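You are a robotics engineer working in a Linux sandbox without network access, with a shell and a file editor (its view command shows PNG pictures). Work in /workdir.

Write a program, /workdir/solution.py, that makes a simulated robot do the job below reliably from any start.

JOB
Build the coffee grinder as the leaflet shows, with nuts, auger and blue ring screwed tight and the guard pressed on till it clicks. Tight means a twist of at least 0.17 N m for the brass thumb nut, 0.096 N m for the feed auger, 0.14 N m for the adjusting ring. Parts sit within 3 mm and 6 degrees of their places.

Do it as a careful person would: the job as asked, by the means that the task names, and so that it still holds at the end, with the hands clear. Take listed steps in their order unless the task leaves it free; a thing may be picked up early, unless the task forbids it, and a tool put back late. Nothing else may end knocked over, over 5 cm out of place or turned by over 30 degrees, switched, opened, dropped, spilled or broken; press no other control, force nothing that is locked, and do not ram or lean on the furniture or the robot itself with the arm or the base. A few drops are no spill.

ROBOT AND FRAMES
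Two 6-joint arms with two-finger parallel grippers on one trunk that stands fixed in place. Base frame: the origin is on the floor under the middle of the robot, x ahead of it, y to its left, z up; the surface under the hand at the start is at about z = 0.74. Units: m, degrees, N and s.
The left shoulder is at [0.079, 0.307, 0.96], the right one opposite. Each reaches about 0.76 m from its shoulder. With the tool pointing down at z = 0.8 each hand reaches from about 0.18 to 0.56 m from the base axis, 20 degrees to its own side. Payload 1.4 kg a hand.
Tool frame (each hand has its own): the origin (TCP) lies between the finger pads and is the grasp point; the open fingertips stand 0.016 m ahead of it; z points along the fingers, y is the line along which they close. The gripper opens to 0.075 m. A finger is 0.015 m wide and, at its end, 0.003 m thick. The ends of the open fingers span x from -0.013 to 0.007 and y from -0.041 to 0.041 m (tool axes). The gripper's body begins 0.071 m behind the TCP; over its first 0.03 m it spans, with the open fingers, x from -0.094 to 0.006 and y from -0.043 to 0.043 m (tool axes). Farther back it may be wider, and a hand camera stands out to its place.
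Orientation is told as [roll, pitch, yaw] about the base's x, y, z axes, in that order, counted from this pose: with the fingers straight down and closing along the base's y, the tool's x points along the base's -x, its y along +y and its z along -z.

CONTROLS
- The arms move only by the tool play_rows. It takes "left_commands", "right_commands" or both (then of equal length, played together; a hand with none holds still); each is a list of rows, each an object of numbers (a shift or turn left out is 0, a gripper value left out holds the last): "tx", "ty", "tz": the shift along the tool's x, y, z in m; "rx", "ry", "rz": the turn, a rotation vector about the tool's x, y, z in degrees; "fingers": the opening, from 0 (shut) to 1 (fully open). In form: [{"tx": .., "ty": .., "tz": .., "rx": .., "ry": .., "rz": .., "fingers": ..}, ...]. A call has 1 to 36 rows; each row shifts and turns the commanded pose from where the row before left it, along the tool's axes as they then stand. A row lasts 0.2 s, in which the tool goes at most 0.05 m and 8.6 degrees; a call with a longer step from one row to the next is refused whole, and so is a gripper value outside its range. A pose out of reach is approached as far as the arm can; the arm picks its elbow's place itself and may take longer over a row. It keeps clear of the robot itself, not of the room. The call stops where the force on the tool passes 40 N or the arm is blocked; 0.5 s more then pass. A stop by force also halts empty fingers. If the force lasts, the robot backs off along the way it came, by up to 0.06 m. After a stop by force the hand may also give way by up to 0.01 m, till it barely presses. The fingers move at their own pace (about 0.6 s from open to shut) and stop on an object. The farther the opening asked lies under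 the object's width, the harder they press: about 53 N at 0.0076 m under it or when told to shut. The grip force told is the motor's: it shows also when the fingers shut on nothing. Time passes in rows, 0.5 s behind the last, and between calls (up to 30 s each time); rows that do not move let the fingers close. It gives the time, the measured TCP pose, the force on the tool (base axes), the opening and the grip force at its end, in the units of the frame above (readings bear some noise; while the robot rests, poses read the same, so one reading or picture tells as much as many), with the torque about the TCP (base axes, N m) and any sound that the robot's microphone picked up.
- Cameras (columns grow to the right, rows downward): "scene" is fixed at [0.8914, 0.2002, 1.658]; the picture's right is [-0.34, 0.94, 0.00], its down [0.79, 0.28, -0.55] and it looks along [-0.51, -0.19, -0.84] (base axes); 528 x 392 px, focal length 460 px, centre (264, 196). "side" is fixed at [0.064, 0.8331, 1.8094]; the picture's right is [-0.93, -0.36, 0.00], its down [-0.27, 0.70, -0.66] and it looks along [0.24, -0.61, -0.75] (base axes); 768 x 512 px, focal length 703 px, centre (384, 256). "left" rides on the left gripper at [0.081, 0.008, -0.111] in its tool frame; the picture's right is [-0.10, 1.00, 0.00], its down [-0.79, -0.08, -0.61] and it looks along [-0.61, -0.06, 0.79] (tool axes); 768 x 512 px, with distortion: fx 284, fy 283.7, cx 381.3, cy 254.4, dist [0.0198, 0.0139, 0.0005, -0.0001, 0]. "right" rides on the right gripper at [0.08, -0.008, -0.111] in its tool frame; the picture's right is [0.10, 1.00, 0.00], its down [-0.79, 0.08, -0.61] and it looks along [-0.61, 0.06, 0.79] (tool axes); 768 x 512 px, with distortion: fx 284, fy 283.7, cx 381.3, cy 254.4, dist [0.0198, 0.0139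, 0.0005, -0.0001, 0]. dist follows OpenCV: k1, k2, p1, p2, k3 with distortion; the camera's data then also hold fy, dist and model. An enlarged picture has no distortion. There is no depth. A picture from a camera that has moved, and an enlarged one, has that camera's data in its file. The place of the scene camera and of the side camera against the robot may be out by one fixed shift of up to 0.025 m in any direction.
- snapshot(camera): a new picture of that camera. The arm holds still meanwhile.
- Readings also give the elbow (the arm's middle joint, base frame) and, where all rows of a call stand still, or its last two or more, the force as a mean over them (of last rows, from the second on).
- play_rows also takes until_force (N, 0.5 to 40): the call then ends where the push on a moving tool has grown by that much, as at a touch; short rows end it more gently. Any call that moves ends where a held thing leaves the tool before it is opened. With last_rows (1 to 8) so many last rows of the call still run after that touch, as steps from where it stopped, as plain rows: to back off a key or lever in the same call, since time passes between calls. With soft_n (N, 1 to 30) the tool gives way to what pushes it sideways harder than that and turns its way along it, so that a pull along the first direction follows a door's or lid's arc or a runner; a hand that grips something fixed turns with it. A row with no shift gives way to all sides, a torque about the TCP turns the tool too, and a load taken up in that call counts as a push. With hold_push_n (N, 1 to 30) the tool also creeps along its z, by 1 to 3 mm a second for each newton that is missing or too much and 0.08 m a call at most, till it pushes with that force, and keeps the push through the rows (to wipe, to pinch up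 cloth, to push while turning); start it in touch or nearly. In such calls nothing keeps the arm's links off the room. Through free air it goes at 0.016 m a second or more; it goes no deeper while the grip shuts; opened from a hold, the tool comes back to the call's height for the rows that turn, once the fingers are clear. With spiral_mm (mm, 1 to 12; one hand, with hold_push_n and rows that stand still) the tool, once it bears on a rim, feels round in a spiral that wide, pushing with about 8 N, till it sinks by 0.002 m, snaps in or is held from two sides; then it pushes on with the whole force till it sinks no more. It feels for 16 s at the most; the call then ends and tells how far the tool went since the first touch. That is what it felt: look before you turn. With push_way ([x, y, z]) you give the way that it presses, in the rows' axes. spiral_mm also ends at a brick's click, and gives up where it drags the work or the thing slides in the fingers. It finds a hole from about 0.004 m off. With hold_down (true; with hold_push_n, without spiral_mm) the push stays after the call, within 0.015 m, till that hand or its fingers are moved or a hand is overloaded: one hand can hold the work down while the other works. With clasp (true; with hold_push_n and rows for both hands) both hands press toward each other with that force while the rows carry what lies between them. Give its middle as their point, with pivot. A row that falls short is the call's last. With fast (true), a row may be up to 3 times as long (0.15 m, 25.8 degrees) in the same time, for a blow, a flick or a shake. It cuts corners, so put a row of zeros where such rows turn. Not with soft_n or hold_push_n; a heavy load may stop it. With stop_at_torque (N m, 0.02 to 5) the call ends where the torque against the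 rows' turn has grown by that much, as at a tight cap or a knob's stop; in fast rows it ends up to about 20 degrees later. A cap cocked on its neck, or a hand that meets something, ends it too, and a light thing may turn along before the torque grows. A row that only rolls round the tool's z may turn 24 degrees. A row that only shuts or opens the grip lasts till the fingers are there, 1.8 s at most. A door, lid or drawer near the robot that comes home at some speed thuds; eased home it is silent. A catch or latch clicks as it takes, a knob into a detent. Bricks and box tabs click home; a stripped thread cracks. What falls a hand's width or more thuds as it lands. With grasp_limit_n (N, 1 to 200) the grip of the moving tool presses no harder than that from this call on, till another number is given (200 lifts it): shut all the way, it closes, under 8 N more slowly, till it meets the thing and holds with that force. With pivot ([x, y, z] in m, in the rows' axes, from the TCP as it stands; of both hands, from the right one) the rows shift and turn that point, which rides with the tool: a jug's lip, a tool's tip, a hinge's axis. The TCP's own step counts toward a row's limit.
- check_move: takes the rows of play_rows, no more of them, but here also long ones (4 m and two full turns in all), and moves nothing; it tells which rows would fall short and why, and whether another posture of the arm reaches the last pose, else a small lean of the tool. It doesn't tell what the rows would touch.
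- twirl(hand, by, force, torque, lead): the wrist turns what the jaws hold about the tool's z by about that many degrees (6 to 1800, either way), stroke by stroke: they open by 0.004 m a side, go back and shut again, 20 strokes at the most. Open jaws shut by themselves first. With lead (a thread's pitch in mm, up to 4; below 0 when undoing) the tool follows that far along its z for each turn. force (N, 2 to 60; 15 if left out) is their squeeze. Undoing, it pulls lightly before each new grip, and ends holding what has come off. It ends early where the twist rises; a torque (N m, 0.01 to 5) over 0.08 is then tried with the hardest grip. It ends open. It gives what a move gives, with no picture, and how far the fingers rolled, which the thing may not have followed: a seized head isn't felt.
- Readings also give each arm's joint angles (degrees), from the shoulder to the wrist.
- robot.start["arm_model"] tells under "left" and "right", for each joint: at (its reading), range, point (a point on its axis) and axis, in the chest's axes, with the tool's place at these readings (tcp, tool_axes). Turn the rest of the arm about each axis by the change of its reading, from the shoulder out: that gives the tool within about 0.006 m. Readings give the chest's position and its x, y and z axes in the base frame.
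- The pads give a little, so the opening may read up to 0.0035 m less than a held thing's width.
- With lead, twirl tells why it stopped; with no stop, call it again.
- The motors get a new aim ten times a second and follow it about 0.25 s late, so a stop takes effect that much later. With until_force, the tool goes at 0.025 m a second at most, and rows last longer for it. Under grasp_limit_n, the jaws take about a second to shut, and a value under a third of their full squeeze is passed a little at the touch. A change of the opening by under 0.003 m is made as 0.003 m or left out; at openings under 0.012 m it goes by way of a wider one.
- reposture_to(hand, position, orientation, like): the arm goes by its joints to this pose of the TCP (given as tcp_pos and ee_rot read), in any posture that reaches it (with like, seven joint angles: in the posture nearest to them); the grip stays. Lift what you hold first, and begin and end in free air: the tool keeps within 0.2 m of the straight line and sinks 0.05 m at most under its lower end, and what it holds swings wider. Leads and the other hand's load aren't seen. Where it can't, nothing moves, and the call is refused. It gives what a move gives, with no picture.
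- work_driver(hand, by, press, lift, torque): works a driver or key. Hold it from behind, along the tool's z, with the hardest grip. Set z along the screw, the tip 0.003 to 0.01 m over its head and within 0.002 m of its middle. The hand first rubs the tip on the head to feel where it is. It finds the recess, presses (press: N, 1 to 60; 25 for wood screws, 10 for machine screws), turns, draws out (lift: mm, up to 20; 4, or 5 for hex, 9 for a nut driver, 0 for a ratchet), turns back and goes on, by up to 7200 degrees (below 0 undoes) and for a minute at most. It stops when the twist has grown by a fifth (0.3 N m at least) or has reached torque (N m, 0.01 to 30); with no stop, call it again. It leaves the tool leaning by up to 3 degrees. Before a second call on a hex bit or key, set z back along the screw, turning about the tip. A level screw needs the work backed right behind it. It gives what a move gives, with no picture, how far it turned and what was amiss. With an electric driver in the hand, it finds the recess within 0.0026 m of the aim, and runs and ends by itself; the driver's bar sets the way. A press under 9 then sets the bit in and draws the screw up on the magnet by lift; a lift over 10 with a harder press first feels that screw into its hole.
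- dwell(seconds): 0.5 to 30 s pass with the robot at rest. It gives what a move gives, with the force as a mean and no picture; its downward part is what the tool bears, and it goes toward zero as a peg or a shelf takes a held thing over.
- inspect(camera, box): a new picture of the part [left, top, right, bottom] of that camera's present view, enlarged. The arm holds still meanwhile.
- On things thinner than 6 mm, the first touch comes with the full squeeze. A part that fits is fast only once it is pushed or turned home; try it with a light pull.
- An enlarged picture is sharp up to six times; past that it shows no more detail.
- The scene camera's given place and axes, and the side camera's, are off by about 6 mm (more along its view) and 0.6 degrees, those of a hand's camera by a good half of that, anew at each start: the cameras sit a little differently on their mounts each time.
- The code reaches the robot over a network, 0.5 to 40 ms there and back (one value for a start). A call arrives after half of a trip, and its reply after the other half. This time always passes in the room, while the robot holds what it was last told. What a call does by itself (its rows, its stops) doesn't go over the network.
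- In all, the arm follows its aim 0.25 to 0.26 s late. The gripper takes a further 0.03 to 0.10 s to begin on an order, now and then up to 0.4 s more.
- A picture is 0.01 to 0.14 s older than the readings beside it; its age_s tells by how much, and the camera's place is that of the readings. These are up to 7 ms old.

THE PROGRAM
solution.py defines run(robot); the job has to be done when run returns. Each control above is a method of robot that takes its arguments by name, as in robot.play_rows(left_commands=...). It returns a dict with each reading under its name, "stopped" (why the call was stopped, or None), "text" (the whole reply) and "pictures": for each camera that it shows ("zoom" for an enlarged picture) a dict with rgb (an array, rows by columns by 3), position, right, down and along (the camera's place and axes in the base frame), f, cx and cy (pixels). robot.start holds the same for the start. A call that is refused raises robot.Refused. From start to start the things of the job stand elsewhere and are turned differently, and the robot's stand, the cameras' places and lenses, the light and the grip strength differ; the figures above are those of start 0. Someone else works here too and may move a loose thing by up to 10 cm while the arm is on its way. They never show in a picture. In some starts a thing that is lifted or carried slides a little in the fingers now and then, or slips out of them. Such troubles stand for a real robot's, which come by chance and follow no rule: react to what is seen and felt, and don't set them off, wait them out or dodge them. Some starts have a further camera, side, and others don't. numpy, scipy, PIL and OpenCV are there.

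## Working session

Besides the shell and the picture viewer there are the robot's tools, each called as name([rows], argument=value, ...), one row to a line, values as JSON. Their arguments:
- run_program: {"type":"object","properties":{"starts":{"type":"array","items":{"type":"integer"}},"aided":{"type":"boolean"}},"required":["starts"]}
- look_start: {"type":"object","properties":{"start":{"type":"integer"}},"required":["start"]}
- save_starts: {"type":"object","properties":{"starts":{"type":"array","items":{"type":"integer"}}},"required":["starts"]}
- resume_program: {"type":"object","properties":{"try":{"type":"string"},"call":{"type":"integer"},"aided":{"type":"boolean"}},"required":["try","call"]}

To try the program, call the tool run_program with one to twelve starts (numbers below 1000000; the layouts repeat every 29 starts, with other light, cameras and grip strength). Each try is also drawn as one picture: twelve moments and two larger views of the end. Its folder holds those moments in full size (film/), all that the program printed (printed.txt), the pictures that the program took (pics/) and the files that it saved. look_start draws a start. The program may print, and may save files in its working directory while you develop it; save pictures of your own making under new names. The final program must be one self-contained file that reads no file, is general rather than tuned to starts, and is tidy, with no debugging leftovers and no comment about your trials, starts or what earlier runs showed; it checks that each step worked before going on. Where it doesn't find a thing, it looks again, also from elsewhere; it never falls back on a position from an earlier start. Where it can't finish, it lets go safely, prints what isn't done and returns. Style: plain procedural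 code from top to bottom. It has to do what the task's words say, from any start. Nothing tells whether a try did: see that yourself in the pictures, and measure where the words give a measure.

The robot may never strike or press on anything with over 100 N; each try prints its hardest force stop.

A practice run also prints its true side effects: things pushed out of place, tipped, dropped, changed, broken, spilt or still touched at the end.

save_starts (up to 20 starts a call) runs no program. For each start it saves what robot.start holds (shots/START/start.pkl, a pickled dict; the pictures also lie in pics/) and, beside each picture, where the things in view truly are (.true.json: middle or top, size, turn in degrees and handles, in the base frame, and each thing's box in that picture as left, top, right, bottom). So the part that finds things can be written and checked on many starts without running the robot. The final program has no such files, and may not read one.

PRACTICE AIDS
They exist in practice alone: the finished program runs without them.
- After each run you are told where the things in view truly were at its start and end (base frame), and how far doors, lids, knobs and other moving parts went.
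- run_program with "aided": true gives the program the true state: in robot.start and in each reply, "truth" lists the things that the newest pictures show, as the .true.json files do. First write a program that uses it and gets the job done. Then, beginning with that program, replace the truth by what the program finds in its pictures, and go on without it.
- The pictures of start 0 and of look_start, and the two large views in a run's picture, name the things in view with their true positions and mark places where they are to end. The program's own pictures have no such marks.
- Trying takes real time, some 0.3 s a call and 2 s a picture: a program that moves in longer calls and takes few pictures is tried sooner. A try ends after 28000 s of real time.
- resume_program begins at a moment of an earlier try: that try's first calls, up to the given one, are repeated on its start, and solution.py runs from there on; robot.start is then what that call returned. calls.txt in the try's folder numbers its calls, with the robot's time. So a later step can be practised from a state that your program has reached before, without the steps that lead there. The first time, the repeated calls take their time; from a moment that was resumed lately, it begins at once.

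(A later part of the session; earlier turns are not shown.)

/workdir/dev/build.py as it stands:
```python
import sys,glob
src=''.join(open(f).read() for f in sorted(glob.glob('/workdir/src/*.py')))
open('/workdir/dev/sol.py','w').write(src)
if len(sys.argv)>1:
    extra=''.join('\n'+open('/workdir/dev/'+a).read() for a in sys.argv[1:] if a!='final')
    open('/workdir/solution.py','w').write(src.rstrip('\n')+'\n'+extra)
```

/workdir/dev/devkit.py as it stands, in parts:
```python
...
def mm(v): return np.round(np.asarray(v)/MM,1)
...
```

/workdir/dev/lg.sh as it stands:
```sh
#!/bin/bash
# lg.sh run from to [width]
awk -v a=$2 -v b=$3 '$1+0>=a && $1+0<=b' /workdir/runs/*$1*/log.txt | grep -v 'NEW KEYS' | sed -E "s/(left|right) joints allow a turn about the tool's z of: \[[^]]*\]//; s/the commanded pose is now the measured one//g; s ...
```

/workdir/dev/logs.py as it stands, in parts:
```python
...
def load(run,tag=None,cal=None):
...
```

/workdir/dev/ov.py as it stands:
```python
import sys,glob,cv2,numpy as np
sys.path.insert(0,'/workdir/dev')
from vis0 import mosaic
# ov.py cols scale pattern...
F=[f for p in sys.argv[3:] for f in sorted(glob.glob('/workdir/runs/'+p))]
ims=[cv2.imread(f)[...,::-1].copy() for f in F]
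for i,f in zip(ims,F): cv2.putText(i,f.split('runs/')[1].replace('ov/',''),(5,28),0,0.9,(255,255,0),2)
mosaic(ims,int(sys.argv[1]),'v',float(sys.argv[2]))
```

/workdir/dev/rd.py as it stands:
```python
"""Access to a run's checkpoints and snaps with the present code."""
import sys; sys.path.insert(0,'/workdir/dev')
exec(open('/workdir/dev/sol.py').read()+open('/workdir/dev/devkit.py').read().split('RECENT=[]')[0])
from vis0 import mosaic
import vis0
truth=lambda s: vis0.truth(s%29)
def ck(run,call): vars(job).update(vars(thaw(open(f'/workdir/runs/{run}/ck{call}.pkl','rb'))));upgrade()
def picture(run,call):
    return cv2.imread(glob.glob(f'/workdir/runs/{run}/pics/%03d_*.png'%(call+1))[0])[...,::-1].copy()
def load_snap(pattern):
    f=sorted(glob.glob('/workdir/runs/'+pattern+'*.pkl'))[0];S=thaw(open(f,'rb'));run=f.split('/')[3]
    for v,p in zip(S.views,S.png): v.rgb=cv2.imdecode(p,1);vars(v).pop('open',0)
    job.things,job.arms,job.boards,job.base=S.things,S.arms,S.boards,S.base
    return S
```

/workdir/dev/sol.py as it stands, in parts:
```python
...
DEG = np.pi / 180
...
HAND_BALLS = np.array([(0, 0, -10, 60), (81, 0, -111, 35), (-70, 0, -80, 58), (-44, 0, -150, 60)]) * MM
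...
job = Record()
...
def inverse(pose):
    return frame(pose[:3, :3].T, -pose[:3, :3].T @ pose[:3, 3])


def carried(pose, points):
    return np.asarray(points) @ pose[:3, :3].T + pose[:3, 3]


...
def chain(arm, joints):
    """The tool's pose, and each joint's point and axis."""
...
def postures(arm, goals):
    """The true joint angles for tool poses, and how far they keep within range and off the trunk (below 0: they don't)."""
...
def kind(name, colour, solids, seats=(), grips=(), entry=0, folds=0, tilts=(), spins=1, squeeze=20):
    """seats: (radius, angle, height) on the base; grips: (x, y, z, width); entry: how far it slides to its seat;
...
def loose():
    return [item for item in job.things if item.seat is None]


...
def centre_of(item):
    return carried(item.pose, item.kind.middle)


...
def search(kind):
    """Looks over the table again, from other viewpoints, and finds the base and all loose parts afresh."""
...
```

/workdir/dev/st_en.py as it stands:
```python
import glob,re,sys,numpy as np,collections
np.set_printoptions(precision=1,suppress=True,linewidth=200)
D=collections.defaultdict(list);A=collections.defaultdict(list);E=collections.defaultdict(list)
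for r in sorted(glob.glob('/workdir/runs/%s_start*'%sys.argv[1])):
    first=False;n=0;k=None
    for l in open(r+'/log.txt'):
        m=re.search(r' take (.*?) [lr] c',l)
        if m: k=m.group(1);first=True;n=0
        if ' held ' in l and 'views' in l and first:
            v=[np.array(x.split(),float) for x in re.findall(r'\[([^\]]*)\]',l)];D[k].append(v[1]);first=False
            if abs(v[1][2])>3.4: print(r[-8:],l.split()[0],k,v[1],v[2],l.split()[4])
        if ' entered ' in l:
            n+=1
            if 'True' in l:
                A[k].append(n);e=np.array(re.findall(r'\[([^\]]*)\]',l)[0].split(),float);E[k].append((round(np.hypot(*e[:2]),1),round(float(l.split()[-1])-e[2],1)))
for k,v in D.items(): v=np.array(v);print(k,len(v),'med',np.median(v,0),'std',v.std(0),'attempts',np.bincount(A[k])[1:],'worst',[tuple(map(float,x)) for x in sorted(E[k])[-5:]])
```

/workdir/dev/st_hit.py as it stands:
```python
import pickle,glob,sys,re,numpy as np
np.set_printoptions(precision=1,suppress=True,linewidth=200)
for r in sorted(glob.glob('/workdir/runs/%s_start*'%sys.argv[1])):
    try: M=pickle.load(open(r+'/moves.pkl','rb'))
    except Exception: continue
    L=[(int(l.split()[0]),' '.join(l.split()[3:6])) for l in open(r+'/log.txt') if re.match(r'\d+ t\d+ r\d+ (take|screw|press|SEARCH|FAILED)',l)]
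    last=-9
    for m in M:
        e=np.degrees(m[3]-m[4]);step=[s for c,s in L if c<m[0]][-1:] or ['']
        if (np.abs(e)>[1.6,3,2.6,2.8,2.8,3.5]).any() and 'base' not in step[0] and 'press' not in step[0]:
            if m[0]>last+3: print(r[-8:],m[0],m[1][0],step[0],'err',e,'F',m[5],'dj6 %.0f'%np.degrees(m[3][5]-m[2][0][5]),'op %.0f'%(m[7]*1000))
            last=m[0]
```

```bash
cd /workdir/dev; python3 build.py >/dev/null; cat > t_body.py <<'E'
from rd import *
for run,c,calls in (('030_start148',761,(763,764,765,767,770,772,775,777)),('030_start169',522,(572,574,577,580))):
    ck(run,c)
    M=pickle.load(open(f'/workdir/runs/{run}/moves.pkl','rb'))
    print(run,[ (i.kind.name,mm(centre_of(i))) for i in loose()])
    for m in M[-6:]:
        arm=[a for a in job.arms if a.name==m[1]][0]
        for tag,j in (('before',m[2][1]),('after',m[4])):
            P=inverse(arm.stand)@chain(arm,j)[0]
            print(m[0],m[1],tag,j/DEG,'tcp',mm(P[:3,3]),'balls',[mm(carried(P,b[:3])) for b in HAND_BALLS[1:]], 'room %.1f'%(postures(arm,chain(arm,j+arm.offset)[0])[1]/DEG))
    for a in job.arms: print(a.name,'offset',a.offset/DEG,'range',(a.range/DEG).ravel(), 'final joints',a.joints/DEG)
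E
python3 t_body.py; ls ../runs/030_start148 | head -40; ls ../runs/030_start148/film; tail -5 ../runs/030_start148/printed.txt
```

```text
030_start148 [('finger guard', array([ 611. , -286.2,  760.6])), ('burr carrier', array([ 602.8, -185.3,  760.4])), ('adjusting ring', array([ 491.5, -183.6,  757.4])), ('hopper gasket', array([ 515.4, -274.3,  754.8])), ('ring burr', array([512.2, 378.5, 759.8])), ('short spring', array([ 360.6, -165.5,  744.6])), ('short spring', array([ 367.9, -410.3,  745.5]))]
762 right before [35.0549 42.486  76.1447 46.0518 88.0443  2.2276] tcp [434.9 -28.  846.7] balls [array([347.3, -90.2, 932.4]), array([476. ,  -5.8, 942.2]), array([ 441.1,  -31.9, 1002.8])] room 23.8
762 right after [35.0265 42.5432 76.0331 46.1189 87.9994  2.2276] tcp [435.1 -27.9 846.7] balls [array([347.6, -90.1, 932.5]), array([476.3,  -5.8, 942.2]), array([ 441.4,  -32. , 1002.9])] room 23.7
763 right before [35.0265 42.5432 76.0331 46.1189 87.9994  2.2276] tcp [435.1 -27.9 846.7] balls [array([347.6, -90.1, 932.5]), array([476.3,  -5.8, 942.2]), array([ 441.4,  -32. , 1002.9])] room 23.7
763 right after [34.9547 40.9768 72.676  51.1211 87.9715  2.0883] tcp [434.6 -29.  872.7] balls [array([347.2, -91.3, 958.6]), array([475.8,  -6.8, 968.1]), array([ 441.1,  -32.9, 1028.8])] room 20.8
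764 right before [34.9547 40.9768 72.676  51.1211 87.9715  2.0883] tcp [434.6 -29.  872.7] balls [array([347.2, -91.3, 958.6]), array([475.8,  -6.8, 968.1]), array([ 441.1,  -32.9, 1028.8])] room 20.8
764 right after [34.9496 40.9582 72.682  51.0897 87.9741  2.083 ] tcp [434.7 -29.  872.8] balls [array([347.3, -91.3, 958.6]), array([475.9,  -6.8, 968.3]), array([ 441.1,  -33. , 1028.9])] room 20.8
765 right before [34.9496 40.9582 72.682  51.0897 87.9741  2.083 ] tcp [434.7 -29.  872.8] balls [array([347.3, -91.3, 958.6]), array([475.9,  -6.8, 968.3]), array([ 441.1,  -33. , 1028.9])] room 20.8
765 right after [ 16.9205  17.6265 129.4954  25.9423  74.0339 -44.6286] tcp [ 324.6 -202.7  794. ] balls [array([ 284.2, -304.1,  877.4]), array([ 354.2, -167.3,  889.8]), array([ 340.1, -210.1,  949.4])] room 41.4
770 right before [ 26.2948   8.8819 145.622    2.5468  98.315   17.5537] tcp [ 311.8 -187.8  787.6] balls [array([ 193.1, -201.5,  855.4]), array([ 342.3, -183.1,  889.4]), array([ 290.1, -188.9,  942.4])] room 6.4
770 right after [ 17.5868  17.4238 130.0326  24.6237  75.6484 -37.7859] tcp [ 322.6 -200.9  793.3] balls [array([ 272.5, -296.1,  878.8]), array([ 356.7, -167.3,  888.2]), array([ 338.8, -207.4,  948.6])] room 39.0
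775 right before [ 26.8868   8.6553 145.3013   2.8429  99.6798  21.3942] tcp [ 313.7 -185.   789.8] balls [array([ 193.6, -192.3,  856.1]), array([ 343.2, -183.1,  891.9]), array([ 290.2, -186.4,  944.3])] room 6.4
775 right after [ 17.6892  17.3915 130.3373  24.1019  75.9081 -37.9091] tcp [ 322.8 -201.2  792.4] balls [array([ 272.5, -296.3,  877.9]), array([ 356.3, -167.2,  887.4]), array([ 338.1, -207.1,  947.9])] room 39.0
right offset [ 1.6963  0.1403 -0.1727 -6.6622  0.3988 -2.0747] range [-148.  173.  -88.  118.    2.  175.  -88.   88.    2.  178. -118.  118.] final joints [35.0549 42.486  76.1447 46.0518 88.0443  2.2276]
left offset [-1.0645  0.2273 -0.0095 -2.9477  1.673  -1.1293] range [-148.  173.  -88.  118.    2.  175.  -88.   88.    2.  178. -118.  118.] final joints [ 13.3794  -9.1702 110.8228  48.7339  55.1159 -40.0302]
030_start169 [('finger guard', array([ 506.1, -332. ,  759.8])), ('burr carrier', array([ 518.2, -210.9,  758.5])), ('adjusting ring', array([ 403.3, -209.8,  755.6])), ('hopper gasket', array([ 398.3, -304.3,  753.4])), ('ring burr', array([444.2, 319.6, 759.9])), ('cone burr', array([295.1, 265. , 753.7])), ('feed auger', array([575.9, 321.5, 759.6])), ('short spring', array([ 540.8, -281.8,  754.7])), ('short spring', array([ 305.9, -155.5,  754.9])), ('short spring', array([ 529.9, -390.9,  754.1]))]
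563 left before [ 21.9874  46.8154  52.3452  70.6467 113.008   46.5688] tcp [515.2 154.6 919.8] balls [array([414.9,  90. , 987.9]), array([ 549.6,  157.5, 1020.3]), array([ 507.2,  126.4, 1073.3])] room 6.5
563 left after [ 16.4285  25.0389  85.862   73.0922  90.858  -77.1944] tcp [413.9 243.  929.5] balls [array([ 426.1,  320. , 1042.6]), array([ 414.4,  170.5, 1007.2]), array([ 420.5,  194. , 1077.8])] room 11.9
565 left before [ 16.5401  24.937   86.0124  72.954   90.8587 -77.1274] tcp [413.7 242.4 929.4] balls [array([ 425.7,  319.4, 1042.6]), array([ 414. ,  169.8, 1007.1]), array([ 420. ,  193.4, 1077.7])] room 12.0
565 left after [ 39.0801  37.7009  68.0927  72.2281 108.1863  17.7196] tcp [395.1  78.4 922.5] balls [array([ 296. ,   84.1, 1017.5]), array([ 441.6,   34.5, 1007.4]), array([ 402.2,   28.7, 1070.5])] room 12.8
567 left before [ 39.1155  37.7007  68.1254  72.2007 108.2646  17.7993] tcp [395.   78.4 922.4] balls [array([ 295.9,   83.9, 1017.3]), array([ 441.5,   34.4, 1007.3]), array([ 402. ,   28.6, 1070.4])] room 12.8
567 left after [23.2371 31.7784 75.9102 76.5881 90.7812 66.2128] tcp [389.7 117.2 928.3] balls [array([ 337.4,   57.3, 1040.4]), array([ 445.9,  161.6, 1006.8]), array([ 431.3,  140.9, 1077.1])] room 8.4
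569 left before [23.1838 31.8    75.9285 76.6004 90.7408 66.1579] tcp [389.6 117.5 928.2] balls [array([ 337.5,   57.7, 1040.3]), array([ 446. ,  161.9, 1006.6]), array([ 431.4,  141.3, 1076.9])] room 8.4
569 left after [  0.167    5.8165 120.5895  64.8785  72.0392  39.4362] tcp [262.3 221.6 912.9] balls [array([ 224.7,  207. , 1044.3]), array([327.7, 288.4, 963.5]), array([ 322.1,  294.3, 1037.7])] room 20.1
571 left before [  0.0805   5.8952 120.5933  64.8785  72.032   39.3233] tcp [262.3 222.  912.7] balls [array([ 224.7,  207.4, 1044.1]), array([327.7, 288.8, 963.2]), array([ 322.2,  294.7, 1037.4])] room 20.1
571 left after [-29.2628  -0.9607 111.9783  72.6489  91.8132 -27.9002] tcp [232.  426.  955.5] balls [array([ 159.2,  424.6, 1072. ]), array([ 307.5,  427.9, 1030.3]), array([ 286.6,  427.6, 1102. ])] room 12.3
572 left before [-29.2628  -0.9607 111.9783  72.6489  91.8132 -27.9002] tcp [232.  426.  955.5] balls [array([ 159.2,  424.6, 1072. ]), array([ 307.5,  427.9, 1030.3]), array([ 286.6,  427.6, 1102. ])] room 12.3
572 left after [ 11.4252  -9.2995 151.755   29.4578 107.7156  53.2687] tcp [242.2 280.6 818.4] balls [array([164.4, 198.8, 896.8]), array([275.7, 303.5, 916.7]), array([244.1, 267.9, 974.2])] room 7.6
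right offset [-3.3694 -0.1171  0.135   4.007  -1.3852  3.3321] range [-148.  173.  -88.  118.    2.  175.  -88.   88.    2.  178. -118.  118.] final joints [ 12.0703 -16.9126 119.5407  44.1784  55.0095 -49.6025]
left offset [ 2.2999 -0.6823 -0.0629 -2.9373 -1.3431  0.9369] range [-148.  173.  -88.  118.    2.  175.  -88.   88.    2.  178. -118.  118.] final joints [40.3576 45.4026 71.7569 51.1862 90.2691  1.7147]
calls.txt
ck167.pkl
ck309.pkl
ck46.pkl
ck505.pkl
ck533.pkl
ck561.pkl
ck588.pkl
ck71.pkl
ck728.pkl
ck761.pkl
ck96.pkl
film
film.png
log.txt
moves.pkl
ov
pics
printed.txt
solution.py
survey46.pkl
00_0s.png
01_37s.png
02_104s.png
03_149s.png
04_219s.png
05_307s.png
06_382s.png
07_538s.png
08_739s.png
09_912s.png
10_1068s.png
11_1220s.png
Trying again: the right arm stopped: out of reach
779 FAILED the right arm stopped: out of reach @ send<follow<travel<views_round<study<locate<fetch<fit_part
Trying again: the right arm stopped: out of reach
779 GAVE UP [3, 3]
779 cpu 135 rss 263
```

```bash
cd /workdir; ls runs/026*; cat runs/026*/printed.txt | head -60 | cut -c1-220; ls dev/x*.py; tail -40 runs/026_*/solution.py | head -60
```

```text
calls.txt
film
film.png
log.txt
pics
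printed.txt
probe.pkl
solution.py
192 59.95211315155029
left hand would fall short: row 1, 2, 3, 4, 5, 6, 7, 29, 30, 31, 32, 33, 34, 35, 36 (row 1: joint 4 at its end (1 is at the shoulder); short by 0.054 m and 7.0 degrees; no clear posture reaches the last pose from here)
dev/x1.py
dev/x2.py
dev/x3.py
dev/x4.py
dev/x5.py
dev/x6.py
dev/x7.py
dev/x8.py
dev/x9.py
wrap_log('glide',_glide)
wrap_log('stroke_plan',lambda o,b,item,low: say('screw %s %s run %d lean %d'%(item.kind.name,o.arm.name[0],len(o.poses)*5,180-slant(o.poses[0])/DEG)))
wrap_log('press_plan',lambda o,b,item,*a: say('press %s %s lean %d'%(item.kind.name,o[0].name[0],180-slant(o[1])/DEG)))
wrap_log('base_goal',lambda o,b: say('base %s goal %s'%(mm(job.base.pose[:2,3]),None if o[0] is None else (mm(o[0][:2]),mm(beside_boards(o[0]))))))
def _sb(out,b): say('study base',mm(job.base.pose[:3,3]),'%.0f'%(heading(job.base.pose[:,0])/DEG),rel(job.base.pose,b));snap('base',2,job.base,job.base.pose,False)
wrap_log('study_base',_sb,lambda:job.base.pose.copy())
wrap_log('search',lambda o,b,k:say('SEARCH',k.name,*['%s %s t%d r%.2f;'%(i.kind.name,np.int32(centre_of(i)/MM),slant(i.pose)/DEG,getattr(i,'rating',0)) for i in loose()]))
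wrap_log('fit_part',lambda o,b,kind,n:checkpoint(kind.name+' cpu %.0f'%time.process_time()))
wrap_log('survey',lambda o,b:checkpoint('survey cpu %.0f'%time.process_time()))
wrap_log('bring_base',lambda o,b:checkpoint('base'))
class Timeout(BaseException): pass
LIMIT=9e9
def traced(name):
    f=globals()[name]
    def g(*a):
        if time.time()-T0>LIMIT: raise Timeout()
        try: return f(*a)
        except Failed as e: say('FAILED',e,'@','<'.join(x.name for x in traceback.extract_tb(e.__traceback__)[::-1] if x.name!='g'));raise
        except Exception: traceback.print_exc(file=LOGF);raise
    globals()[name]=g
for n in ('fit_part','bring_base','survey','recover'): traced(n)
_start_up=start_up
def start_up(robot): _start_up(robot if isinstance(robot,Proxy) else Proxy(robot))

def run(robot):
    start_up(robot);out=[]
    arm=job.arms[1];here=chain(arm,arm.aim)[0]
    def row(a,b):
        s=inverse(a)@b;return dict(zip(("tx","ty","tz","rx","ry","rz"),np.concatenate([s[:3,3],turn_vector(s[:3,:3])/DEG]).tolist()))
    t=time.time()
    for y in (0.03,0.15,0.27,0.42):
      for z in (0.76,0.80,0.86,0.93):
        for lean in (-20,0,20,35):
          for yaw in (-60,0,50):
            if time.time()-t>420: break
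            P=[here]+[tool_pose([x,y,z],yaw*DEG,lean*DEG) for x in np.arange(0.43,0.145,-0.008)]
            r=robot.check_move(left_commands=[row(a,b) for a,b in zip(P,P[1:])])
            out.append((y,z,lean,yaw,r['text']))
    pickle.dump((out,arm.__dict__|{'lens':None}),open('probe.pkl','wb'))
    print(len(out),time.time()-t);print(out[0][-1][:1500])
```

```bash
cd /workdir; python3 dev/st_en.py 030 2>&1 | tail -30; python3 dev/st_hit.py 030 2>&1 | tail -30; grep -h FAILED runs/030_*/log.txt | cut -c1-170
```

```text
start147 893 short spring [-3.9  0.2  4.7] [-0.  -1.3  0. ] 0.52
start151 593 feed auger [-1.   0.3  3.8] [-0.3  0.7  0.8] 0.53
start151 862 short spring [-3.1  0.3  5.2] [-0.4  1.1  0.2] 0.66
start152 827 short spring [-0.6  0.   3.8] [ 0.2  2.3 -0.1] 0.58
start152 855 burr carrier [ 0.9 -0.3  4.6] [ 1.   0.  -0.4] 0.66
start161 817 short spring [-1.2  0.2  4. ] [ 0.3  1.9 -0.1] 0.66
start167 145 grinding chamber [1.4 0.6 4.4] [-2.   1.9 -2.4] 0.43
drive gear 12 med [-0.5  0.2  0.5] std [0.3 0.2 0.4] attempts [12] worst [(0.7, 7.9), (0.8, 6.2), (1.0, 6.5), (1.1, 6.4), (1.4, 5.7)]
grinding chamber 12 med [-0.5  0.1  0.1] std [0.6 0.6 1.3] attempts [10  1  1] worst [(1.3, 6.6), (1.3, 7.0), (1.4, 5.3), (1.4, 6.9), (1.8, 7.1)]
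brass thumb nut 24 med [-0.8  0.   0.6] std [0.7 0.2 0.7] attempts [24] worst [(0.6, 4.7), (0.7, 5.0), (0.7, 5.0), (0.7, 5.3), (0.8, 4.8)]
felt washer 12 med [-0.9  0.2  1.2] std [0.8 0.1 0.5] attempts [12] worst [(0.9, 6.8), (0.9, 6.8), (0.9, 9.2), (1.0, 6.5), (1.1, 10.3)]
paddle wheel 12 med [-0.8  0.1  0.5] std [0.3 0.1 0.4] attempts [12] worst [(0.9, 6.6), (1.2, 5.1), (1.2, 8.9), (1.4, 5.7), (1.6, 7.2)]
cone burr 11 med [-0.8  0.2  1.6] std [0.8 0.2 0.6] attempts [11] worst [(0.9, 6.6), (1.1, 5.9), (1.2, 5.0), (1.6, 5.6), (2.4, 6.9)]
feed auger 11 med [-0.6  0.1  0.6] std [0.7 0.2 1.4] attempts [11] worst [(0.9, 5.8), (0.9, 6.7), (1.1, 5.6), (1.3, 4.5), (1.7, 6.5)]
short spring 32 med [-0.6  0.1  0.9] std [1.3 0.1 1.7] attempts [31] worst [(1.7, 8.3), (1.8, 8.8), (2.0, 9.0), (2.1, 9.0), (3.0, 7.3)]
burr carrier 10 med [-0.5  0.1 -0.1] std [0.7 0.2 1.6] attempts [10] worst [(1.3, 5.1), (1.3, 5.7), (1.3, 6.9), (1.4, 7.1), (1.6, 5.9)]
ring burr 10 med [-0.7  0.1  0.6] std [0.5 0.1 0.4] attempts [10] worst [(1.3, 6.1), (1.3, 6.4), (1.6, 6.0), (1.6, 6.6), (1.9, 6.9)]
adjusting ring 10 med [-0.9  0.   0.4] std [0.5 0.2 0.7] attempts [10] worst [(0.4, 4.2), (0.4, 4.5), (0.4, 4.6), (0.5, 4.4), (0.8, 4.4)]
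hopper gasket 10 med [-0.5  0.2  0.8] std [0.4 0.2 0.3] attempts [10] worst [(0.7, 4.6), (0.9, 5.2), (1.0, 4.1), (1.1, 4.2), (1.4, 6.1)]
finger guard 10 med [-1.   0.1  0.5] std [0.7 0.2 0.4] attempts [10] worst [(0.6, 4.7), (0.6, 4.9), (0.6, 4.9), (0.6, 5.1), (1.2, 5.0)]
873 t1360 r2612 FAILED the short spring doesn't go onto its place @ enter<put_on<fit_part
769 t1208 r2313 FAILED the right arm stopped: out of reach @ send<follow<travel<views_round<study<locate<fetch<fit_part
774 t1214 r2320 FAILED the right arm stopped: out of reach @ send<follow<travel<views_round<study<locate<fetch<fit_part
779 t1220 r2327 FAILED the right arm stopped: out of reach @ send<follow<travel<views_round<study<locate<fetch<fit_part
771 t1209 r2289 FAILED the right arm stopped: stopped in row 7 (right hand): the held thing left the tool; the commanded pose is now the measured one @ send<follow<travel
122 t194 r368 FAILED the left arm stopped: stopped in row 7 (left hand): the held thing left the tool; the commanded pose is now the measured one @ send<follow<travel<des
699 t1125 r2055 FAILED the right arm stopped: stopped in row 5 (right hand): the held thing left the tool; the commanded pose is now the measured one @ send<follow<travel
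1263 t1959 r3819 FAILED the right arm stopped: stopped in row 2 (right hand): the held thing left the tool; the commanded pose is now the measured one @ send<follow<trave
576 t947 r1798 FAILED the left arm stopped: out of reach @ send<follow<travel<views_round<study<locate<fetch<fit_part
579 t949 r1800 FAILED the left arm stopped: out of reach @ send<follow<travel<views_round<study<locate<fetch<fit_part
582 t952 r1802 FAILED the left arm stopped: out of reach @ send<follow<travel<views_round<study<locate<fetch<fit_part
```

```bash
cd /workdir; dev/lg.sh 030_start146 800 935 210
```

```text
805 settle 7 moves from [ 0.2 -0.2 -2.7] to 0.9 [0.2 0.1 2.2] [ 0.46 -0.28 -0.28]
808 sink 9.8 went [-0.8 -0.9 -5.9] F [-1.3 -1.8 3.7] T [ 0.01 0 -0.02] open 8.4 grip 34
811 held 0.46 views [0.56 0.56] grasp change [-1.3 0.4 5.5] [ 0.83 -1.24 -0.68] base [ 0 0.4 -0.1] tilt 0.1 spin 0.1
811 entered False [ 2. 2.2 16.4] entry 24.0
814 held 0.45 views [0.57 0.55] grasp change [-0.9 0.3 0.5] [ 0.59 -2.45 -0.45] base [0.4 0 0.6] tilt 0.1 spin -0.0
818 settle 4 moves from [-0.7 -1.2 0.8] to 0.9 [0.4 0.6 1.9] [ 0.34 2.55 -0.54]
819 sink 10.1 went [ -2.7 -3.1 -10.2] F [-1. -1.4 1. ] T [-0.01 0.02 -0.01] open 8.4 grip 34
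822 on pin False [6.1, 7.9, 2.6]
822 entered False [-0.6 -0.9 16.8] entry 24.0
825 held 0.40 views [0.57 0.56] grasp change [ 1.6 -0.3 2.7] [ 0.45 2.1 -0.32] base [ 0.1 -0.1 0 ] tilt 0.0 spin -0.1
827 settle 2 moves from [ 1.6 2.5 -0.8] to 0.9 [ 0 0.1 -1.1] [2.52 0.95 0.57]
829 sink 13.1 went [ -1.7 -1.9 -11.6] F [ 1.3 0.3 -0.3] T [0.03 0.03 0.01] open 8.4 grip 34
832 on pin False [7.6, 6.3, 1.5]
832 entered False [-0.7 -0.8 14.4] entry 24.0
835 held 0.35 views [0.57 0.56] grasp change [-0.1 -0.1 -0.4] [ 0.37 -1.58 -0.29] base [-0.1 -0.1 0 ] tilt 0.0 spin 0.1
841 settle 6 moves from [ 3.3 3.4 -3.2] to 0.9 [-0.5 -0.1 -0.5] [ 2.25 1.96 -0.37]
842 sink 12.5 went [ -1.9 -2.2 -11.5] F [-2.3 -2.7 -0.8] T [0.05 0.01 0.03] open 8.4 grip 34
845 on pin False [9.5, 7.2, 2.0]
845 entered False [ 1.9 1.4 14.9] entry 24.0
848 held 0.36 views [0.56 0.56] grasp change [ 0.3 0.3 -0.4] [ 0.35 -0.15 -0.25] base [0.1 0.1 0.3] tilt 0.0 spin -0.1
854 settle 5 moves from [-1.6 0.3 -1.5] to 0.5 [-0.2 -0.1 -1.3] [ 0.37 -0.35 1.38]
856 sink 13.3 went [ -2.7 -2.9 -13.6] F [ 0.2 -0.1 0.6] T [-0.03 0.04 0.01] open 8.4 grip 34
859 on pin False [7.4, 8.7, 7.1]
859 entered False [ 1.7 1.5 13.4] entry 24.0
862 held 0.37 views [0.57 0.55] grasp change [ 0.4 -0.2 -0.2] [ 0.2 1.24 -0.13] base [-0.1 0.2 -0.2] tilt 0.1 spin 0.1
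868 settle 6 moves from [ 1.3 1.8 -4.1] to 1.0 [0.5 0.4 1.1] [ 2.12 -1.91 0.46]
869 sink 10.9 went [-2. -2.1 -9.7] F [-1. -0.5 0.1] T [0.01 0 0.05] open 8.4 grip 34
872 on pin False [8.5, 5.7, 2.3]
872 entered False [-1.3 -1.2 16.1] entry 24.0
873 FAILED the short spring doesn't go onto its place @ enter<put_on<fit_part
878 settle 0 moves from [-0.2 0.1 0.4] to 0.2 [-0.2 0.1 0.4] [ 0.09 0.09 -0.08]
880 let go at z 4.8 F [-0.4 0.7 0.4] T [-0.04 0.05 0 ] open 8.4 grip 34
886 study short spring 0.47 moved [-5.7 -1. 0.2] at [ 465.5 -173. 755.2] tilt 0
886 take short spring r c1.9 [l20 r0 y22]->[l19 r0 y-1] stop 0 w10 g[ 4. 0 20.] to [402 69 815]
891 settle 0 moves from [-0.3 -0.1 -0.1] to 0.2 [-0.3 -0.1 -0.1] [-0.04 -0.12 0.09]
892 settle 0 moves from [-0.9 -0.2 -0.4] to 0.5 [-0.9 -0.2 -0.4] [-0.09 0.04 0.09]
893 shut F [-0.9 -0.4 1.8] T [0.03 0.01 0.01] open 8.6 grip 35
898 held 0.38 views [0.56 0.56] grasp change [-0.9 0.1 0.5] [ 0.24 -3. -0.19] base [-0.8 -0.8 -0.8] tilt 0.2 spin -0.2
900 settle 2 moves from [ 1.3 0.8 -6.6] to 0.8 [-0.1 -0.1 -0.3] [-1.82 2.31 -0.43]
901 sink 12.3 went [ -0.1 -0.2 -12. ] F [-1. 0.1 -1.2] T [0 0.01 0.01] open 8.6 grip 35
904 on pin True [0.8, 1.9, 0.6]
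904 entered True [ 1.1 1.7 15. ] entry 24.0
907 let go at z 52.8 F [-0.1 -1.4 0.8] T [ 0 -0.01 -0.07] open 8.6 grip 35
911 seated short spring h 0.5 sc 0.65 [0.56 0.53] [0.5 1. 0.4] tilt 0.9 spin -0.1 
911 CHECKPOINT short spring cpu 155
918 study short spring 0.56 moved [ 3.2 -0.4 -0.9] at [ 433.5 -334.3 755.1] tilt 0
918 take short spring r c2.5 [l15 r0 y10]->[l14 r0 y0] stop 0 w10 g[ 3. 0 24.] to [430 10 818]
922 settle 0 moves from [0.8 0.1 2.6] to 0.8 [0.8 0.1 2.6] [ 0.16 -0.07 -0.13]
923 settle 0 moves from [0.5 0.1 1.2] to 1.0 [0.5 0.1 1.2] [ 0.17 0.03 -0.13]
924 shut F [-0.8 0.2 1.5] T [-0.03 0.02 0.04] open 8.6 grip 17
929 held 0.66 views [0.55 0.57] grasp change [ 0.6 0 -0.8] [-0.18 2.16 0.1 ] base [ 0.7 -0.4 -1.1] tilt 0.4 spin -0.2
931 settle 1 moves from [ 0.9 -1.3 -1.6] to 0.7 [ 0 -0.3 -1.6] [ 0.24 0.27 -1.9 ]
933 sink 13.6 went [ -1.7 -1.7 -14.2] F [-1. -0.6 0.5] T [ 0.01 0.03 -0.01] open 8.6 grip 18
```

```bash
cd /workdir; dev/lg.sh 030_start146 760 806 210; ls runs/030_start146/ov | grep jpg | sed -n '30,60p' | tr '\n' ' '; rm -f pics/v.png; python3 dev/ov.py 2 0.6 '030_start146/ov/79[0-9]_held*.jpg' '030_start146/ov/811_*.jpg' '030_start146/ov/814_*.jpg' '030_start146/ov/825_*.jpg' '030_start146/ov/848_*.jpg' '030_start146/ov/898_*.jpg'
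```

```text
760 settle 2 moves from [2. 2.4 0.6] to 0.7 [ 0.2 -0.8 0.4] [ 2.18 -1.27 -2.39]
761 shut F [-0.3 -0.8 0.2] T [-0.09 -0.15 -0.1 ] open 17.2 grip 10
762 !! stopped in row 3 (left hand): the torque grew by the amount asked; stopped in row 3 (left hand): the torque grew by the amount asked; 
764 stroke True F [-0.4 -0.3 0.3] T [-0.04 -0.1 0.02] open 17.2 grip 11 -1
768 seated feed auger h -0.7 sc 0.43 [0.56 0.55] [-0.1 0.2 -0.7] tilt 2.2 spin 144.1 
769 settle 1 moves from [1.6 1.2 0.1] to 0.2 [ 0.1 0 0.1] [-0.37 0.03 -0.99]
770 shut F [0.4 0.5 0 ] T [-0.03 0.02 0.02] open 16.7 grip 36
773 tighten True steps [(np.float64(-2.1), 0.3)]
777 seated feed auger h -0.6 sc 0.47 [0.6 0.55] [ 0.1 0.3 -0.6] tilt 2.4 spin 143.9 
777 CHECKPOINT feed auger cpu 140
782 study short spring 0.58 moved [ 3.5 0.5 -1.1] at [ 469.9 -171.6 754.3] tilt 0
782 take short spring r c1.8 [l19 r0 y-1]->[l20 r0 y-1] stop 0 w10 g[ 4. 0 20.] to [402 68 814]
789 settle 2 moves from [2.7 1.7 0.8] to 0.9 [1.3 0.3 0.1] [-0.29 -0.57 0.04]
790 settle 0 moves from [-0.2 -0.1 0 ] to 0.2 [-0.2 -0.1 0 ] [ 0.07 0.19 -0.01]
791 shut F [-0.5 -0.1 0 ] T [0.01 0.01 0 ] open 8.4 grip 34
797 held 0.39 views [0.56 0.56] grasp change [-1.4 0 0.7] [ 0.5 0.48 -0.42] base [ 0.1 0.7 -0.1] tilt 0.6 spin 0.4
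805 settle 7 moves from [ 0.2 -0.2 -2.7] to 0.9 [0.2 0.1 2.2] [ 0.46 -0.28 -0.28]
1277_held_gerguard.jpg 127_study_gchamber.jpg 1284_seat_gerguard.jpg 1290_seat_gerguard.jpg 1305_seat_gerguard.jpg 152_study_gchamber.jpg 165_held_gchamber.jpg 174_seat_gchamber.jpg 182_study_thumbnut.jpg 204_study_thumbnut.jpg 220_held_thumbnut.jpg 229_held_thumbnut.jpg 236_seat_thumbnut.jpg 242_seat_thumbnut.jpg 264_seat_thumbnut.jpg 288_seat_thumbnut.jpg 312_seat_thumbnut.jpg 360_seat_thumbnut.jpg 375_seat_thumbnut.jpg 390_seat_thumbnut.jpg 395_study_thumbnut.jpg 408_held_thumbnut.jpg 413_held_thumbnut.jpg 420_seat_thumbnut.jpg 424_seat_thumbnut.jpg 445_seat_thumbnut.jpg 464_seat_thumbnut.jpg 481_seat_thumbnut.jpg 507_seat_thumbnut.jpg 515_study_ltwasher.jpg 528_held_ltwasher.jpg 
```

View /workdir/pics/v.png

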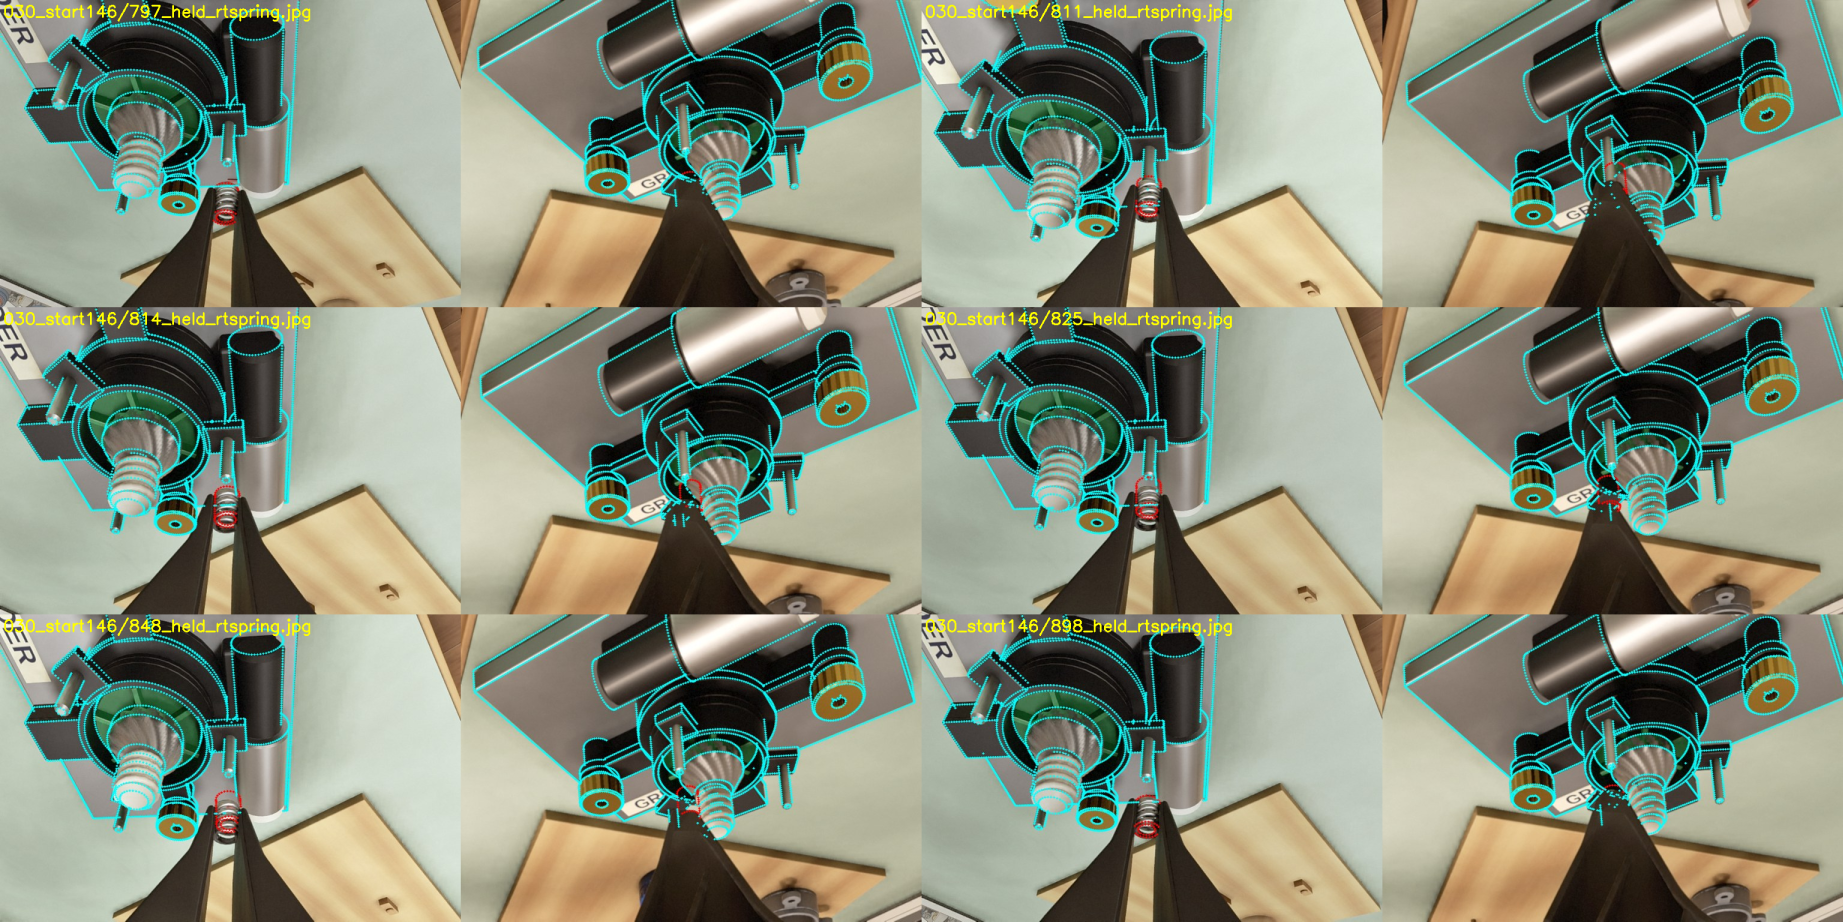

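```bash
cd /workdir; grep -h "study " runs/02[5-9]_*/log.txt runs/030_*/log.txt | grep -v "study base" | python3 -c "
import sys,re
import numpy as np
R=[]
for l in sys.stdin:
    m=re.search(r'study (.*?) (\d\.\d\d) moved \[(.*?)\] at \[(.*?)\]',l)
    if m and float(m[2])>0.27: R.append((*[float(x) for x in m[4].split()],m[1]))
R.sort()
for r in R[:25]: print(r)
"; cd dev; python3 -c "
from rd import *
B=pickle.load(open('/workdir/dev/cache/boards.pkl','rb'))
X=[]
for s in range(29):
    T=truth(s);X.append(min((t['centre'][0],t['centre'][1],t['name'],s) for t in T))
for x in sorted(X)[:10]: print(x)
"
```

```text
(276.0, 239.4, 753.5, 'feed auger')
(276.3, -116.5, 751.7, 'brass thumb nut')
(276.5, -117.1, 752.2, 'brass thumb nut')
(277.2, -116.8, 752.3, 'brass thumb nut')
(277.3, -116.8, 752.0, 'brass thumb nut')
(277.7, -117.1, 752.3, 'brass thumb nut')
(279.3, -309.5, 747.2, 'short spring')
(286.5, 403.4, 755.0, 'cone burr')
(287.9, 380.5, 754.7, 'cone burr')
(288.3, -98.8, 747.8, 'brass thumb nut')
(288.3, -98.2, 748.0, 'brass thumb nut')
(290.3, 457.1, 751.8, 'feed auger')
(291.3, -332.7, 756.2, 'brass thumb nut')
(291.3, -153.6, 755.1, 'short spring')
(291.7, -333.9, 755.2, 'brass thumb nut')
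(291.7, 460.6, 753.1, 'feed auger')
(292.1, 237.7, 750.3, 'feed auger')
(292.1, 237.8, 750.2, 'feed auger')
(292.1, 237.9, 750.6, 'feed auger')
(292.8, 237.6, 750.1, 'feed auger')
(293.6, -237.8, 754.6, 'short spring')
(294.4, -2.1, 756.5, 'brass thumb nut')
(296.9, -0.2, 756.3, 'brass thumb nut')
(297.0, -29.3, 751.2, 'brass thumb nut')
(297.7, -20.1, 747.4, 'short spring')
(0.284, 0.277, 'cone burr', 24)
(0.284, 0.383, 'cone burr', 20)
(0.285, -0.42, 'brass thumb nut', 0)
(0.285, -0.308, 'short spring', 23)
(0.285, -0.116, 'brass thumb nut', 13)
(0.286, 0.459, 'feed auger', 25)
(0.287, -0.096, 'brass thumb nut', 8)
(0.291, 0.411, 'cone burr', 26)
(0.298, -0.033, 'brass thumb nut', 28)
(0.33, -0.123, 'brass thumb nut', 9)
```

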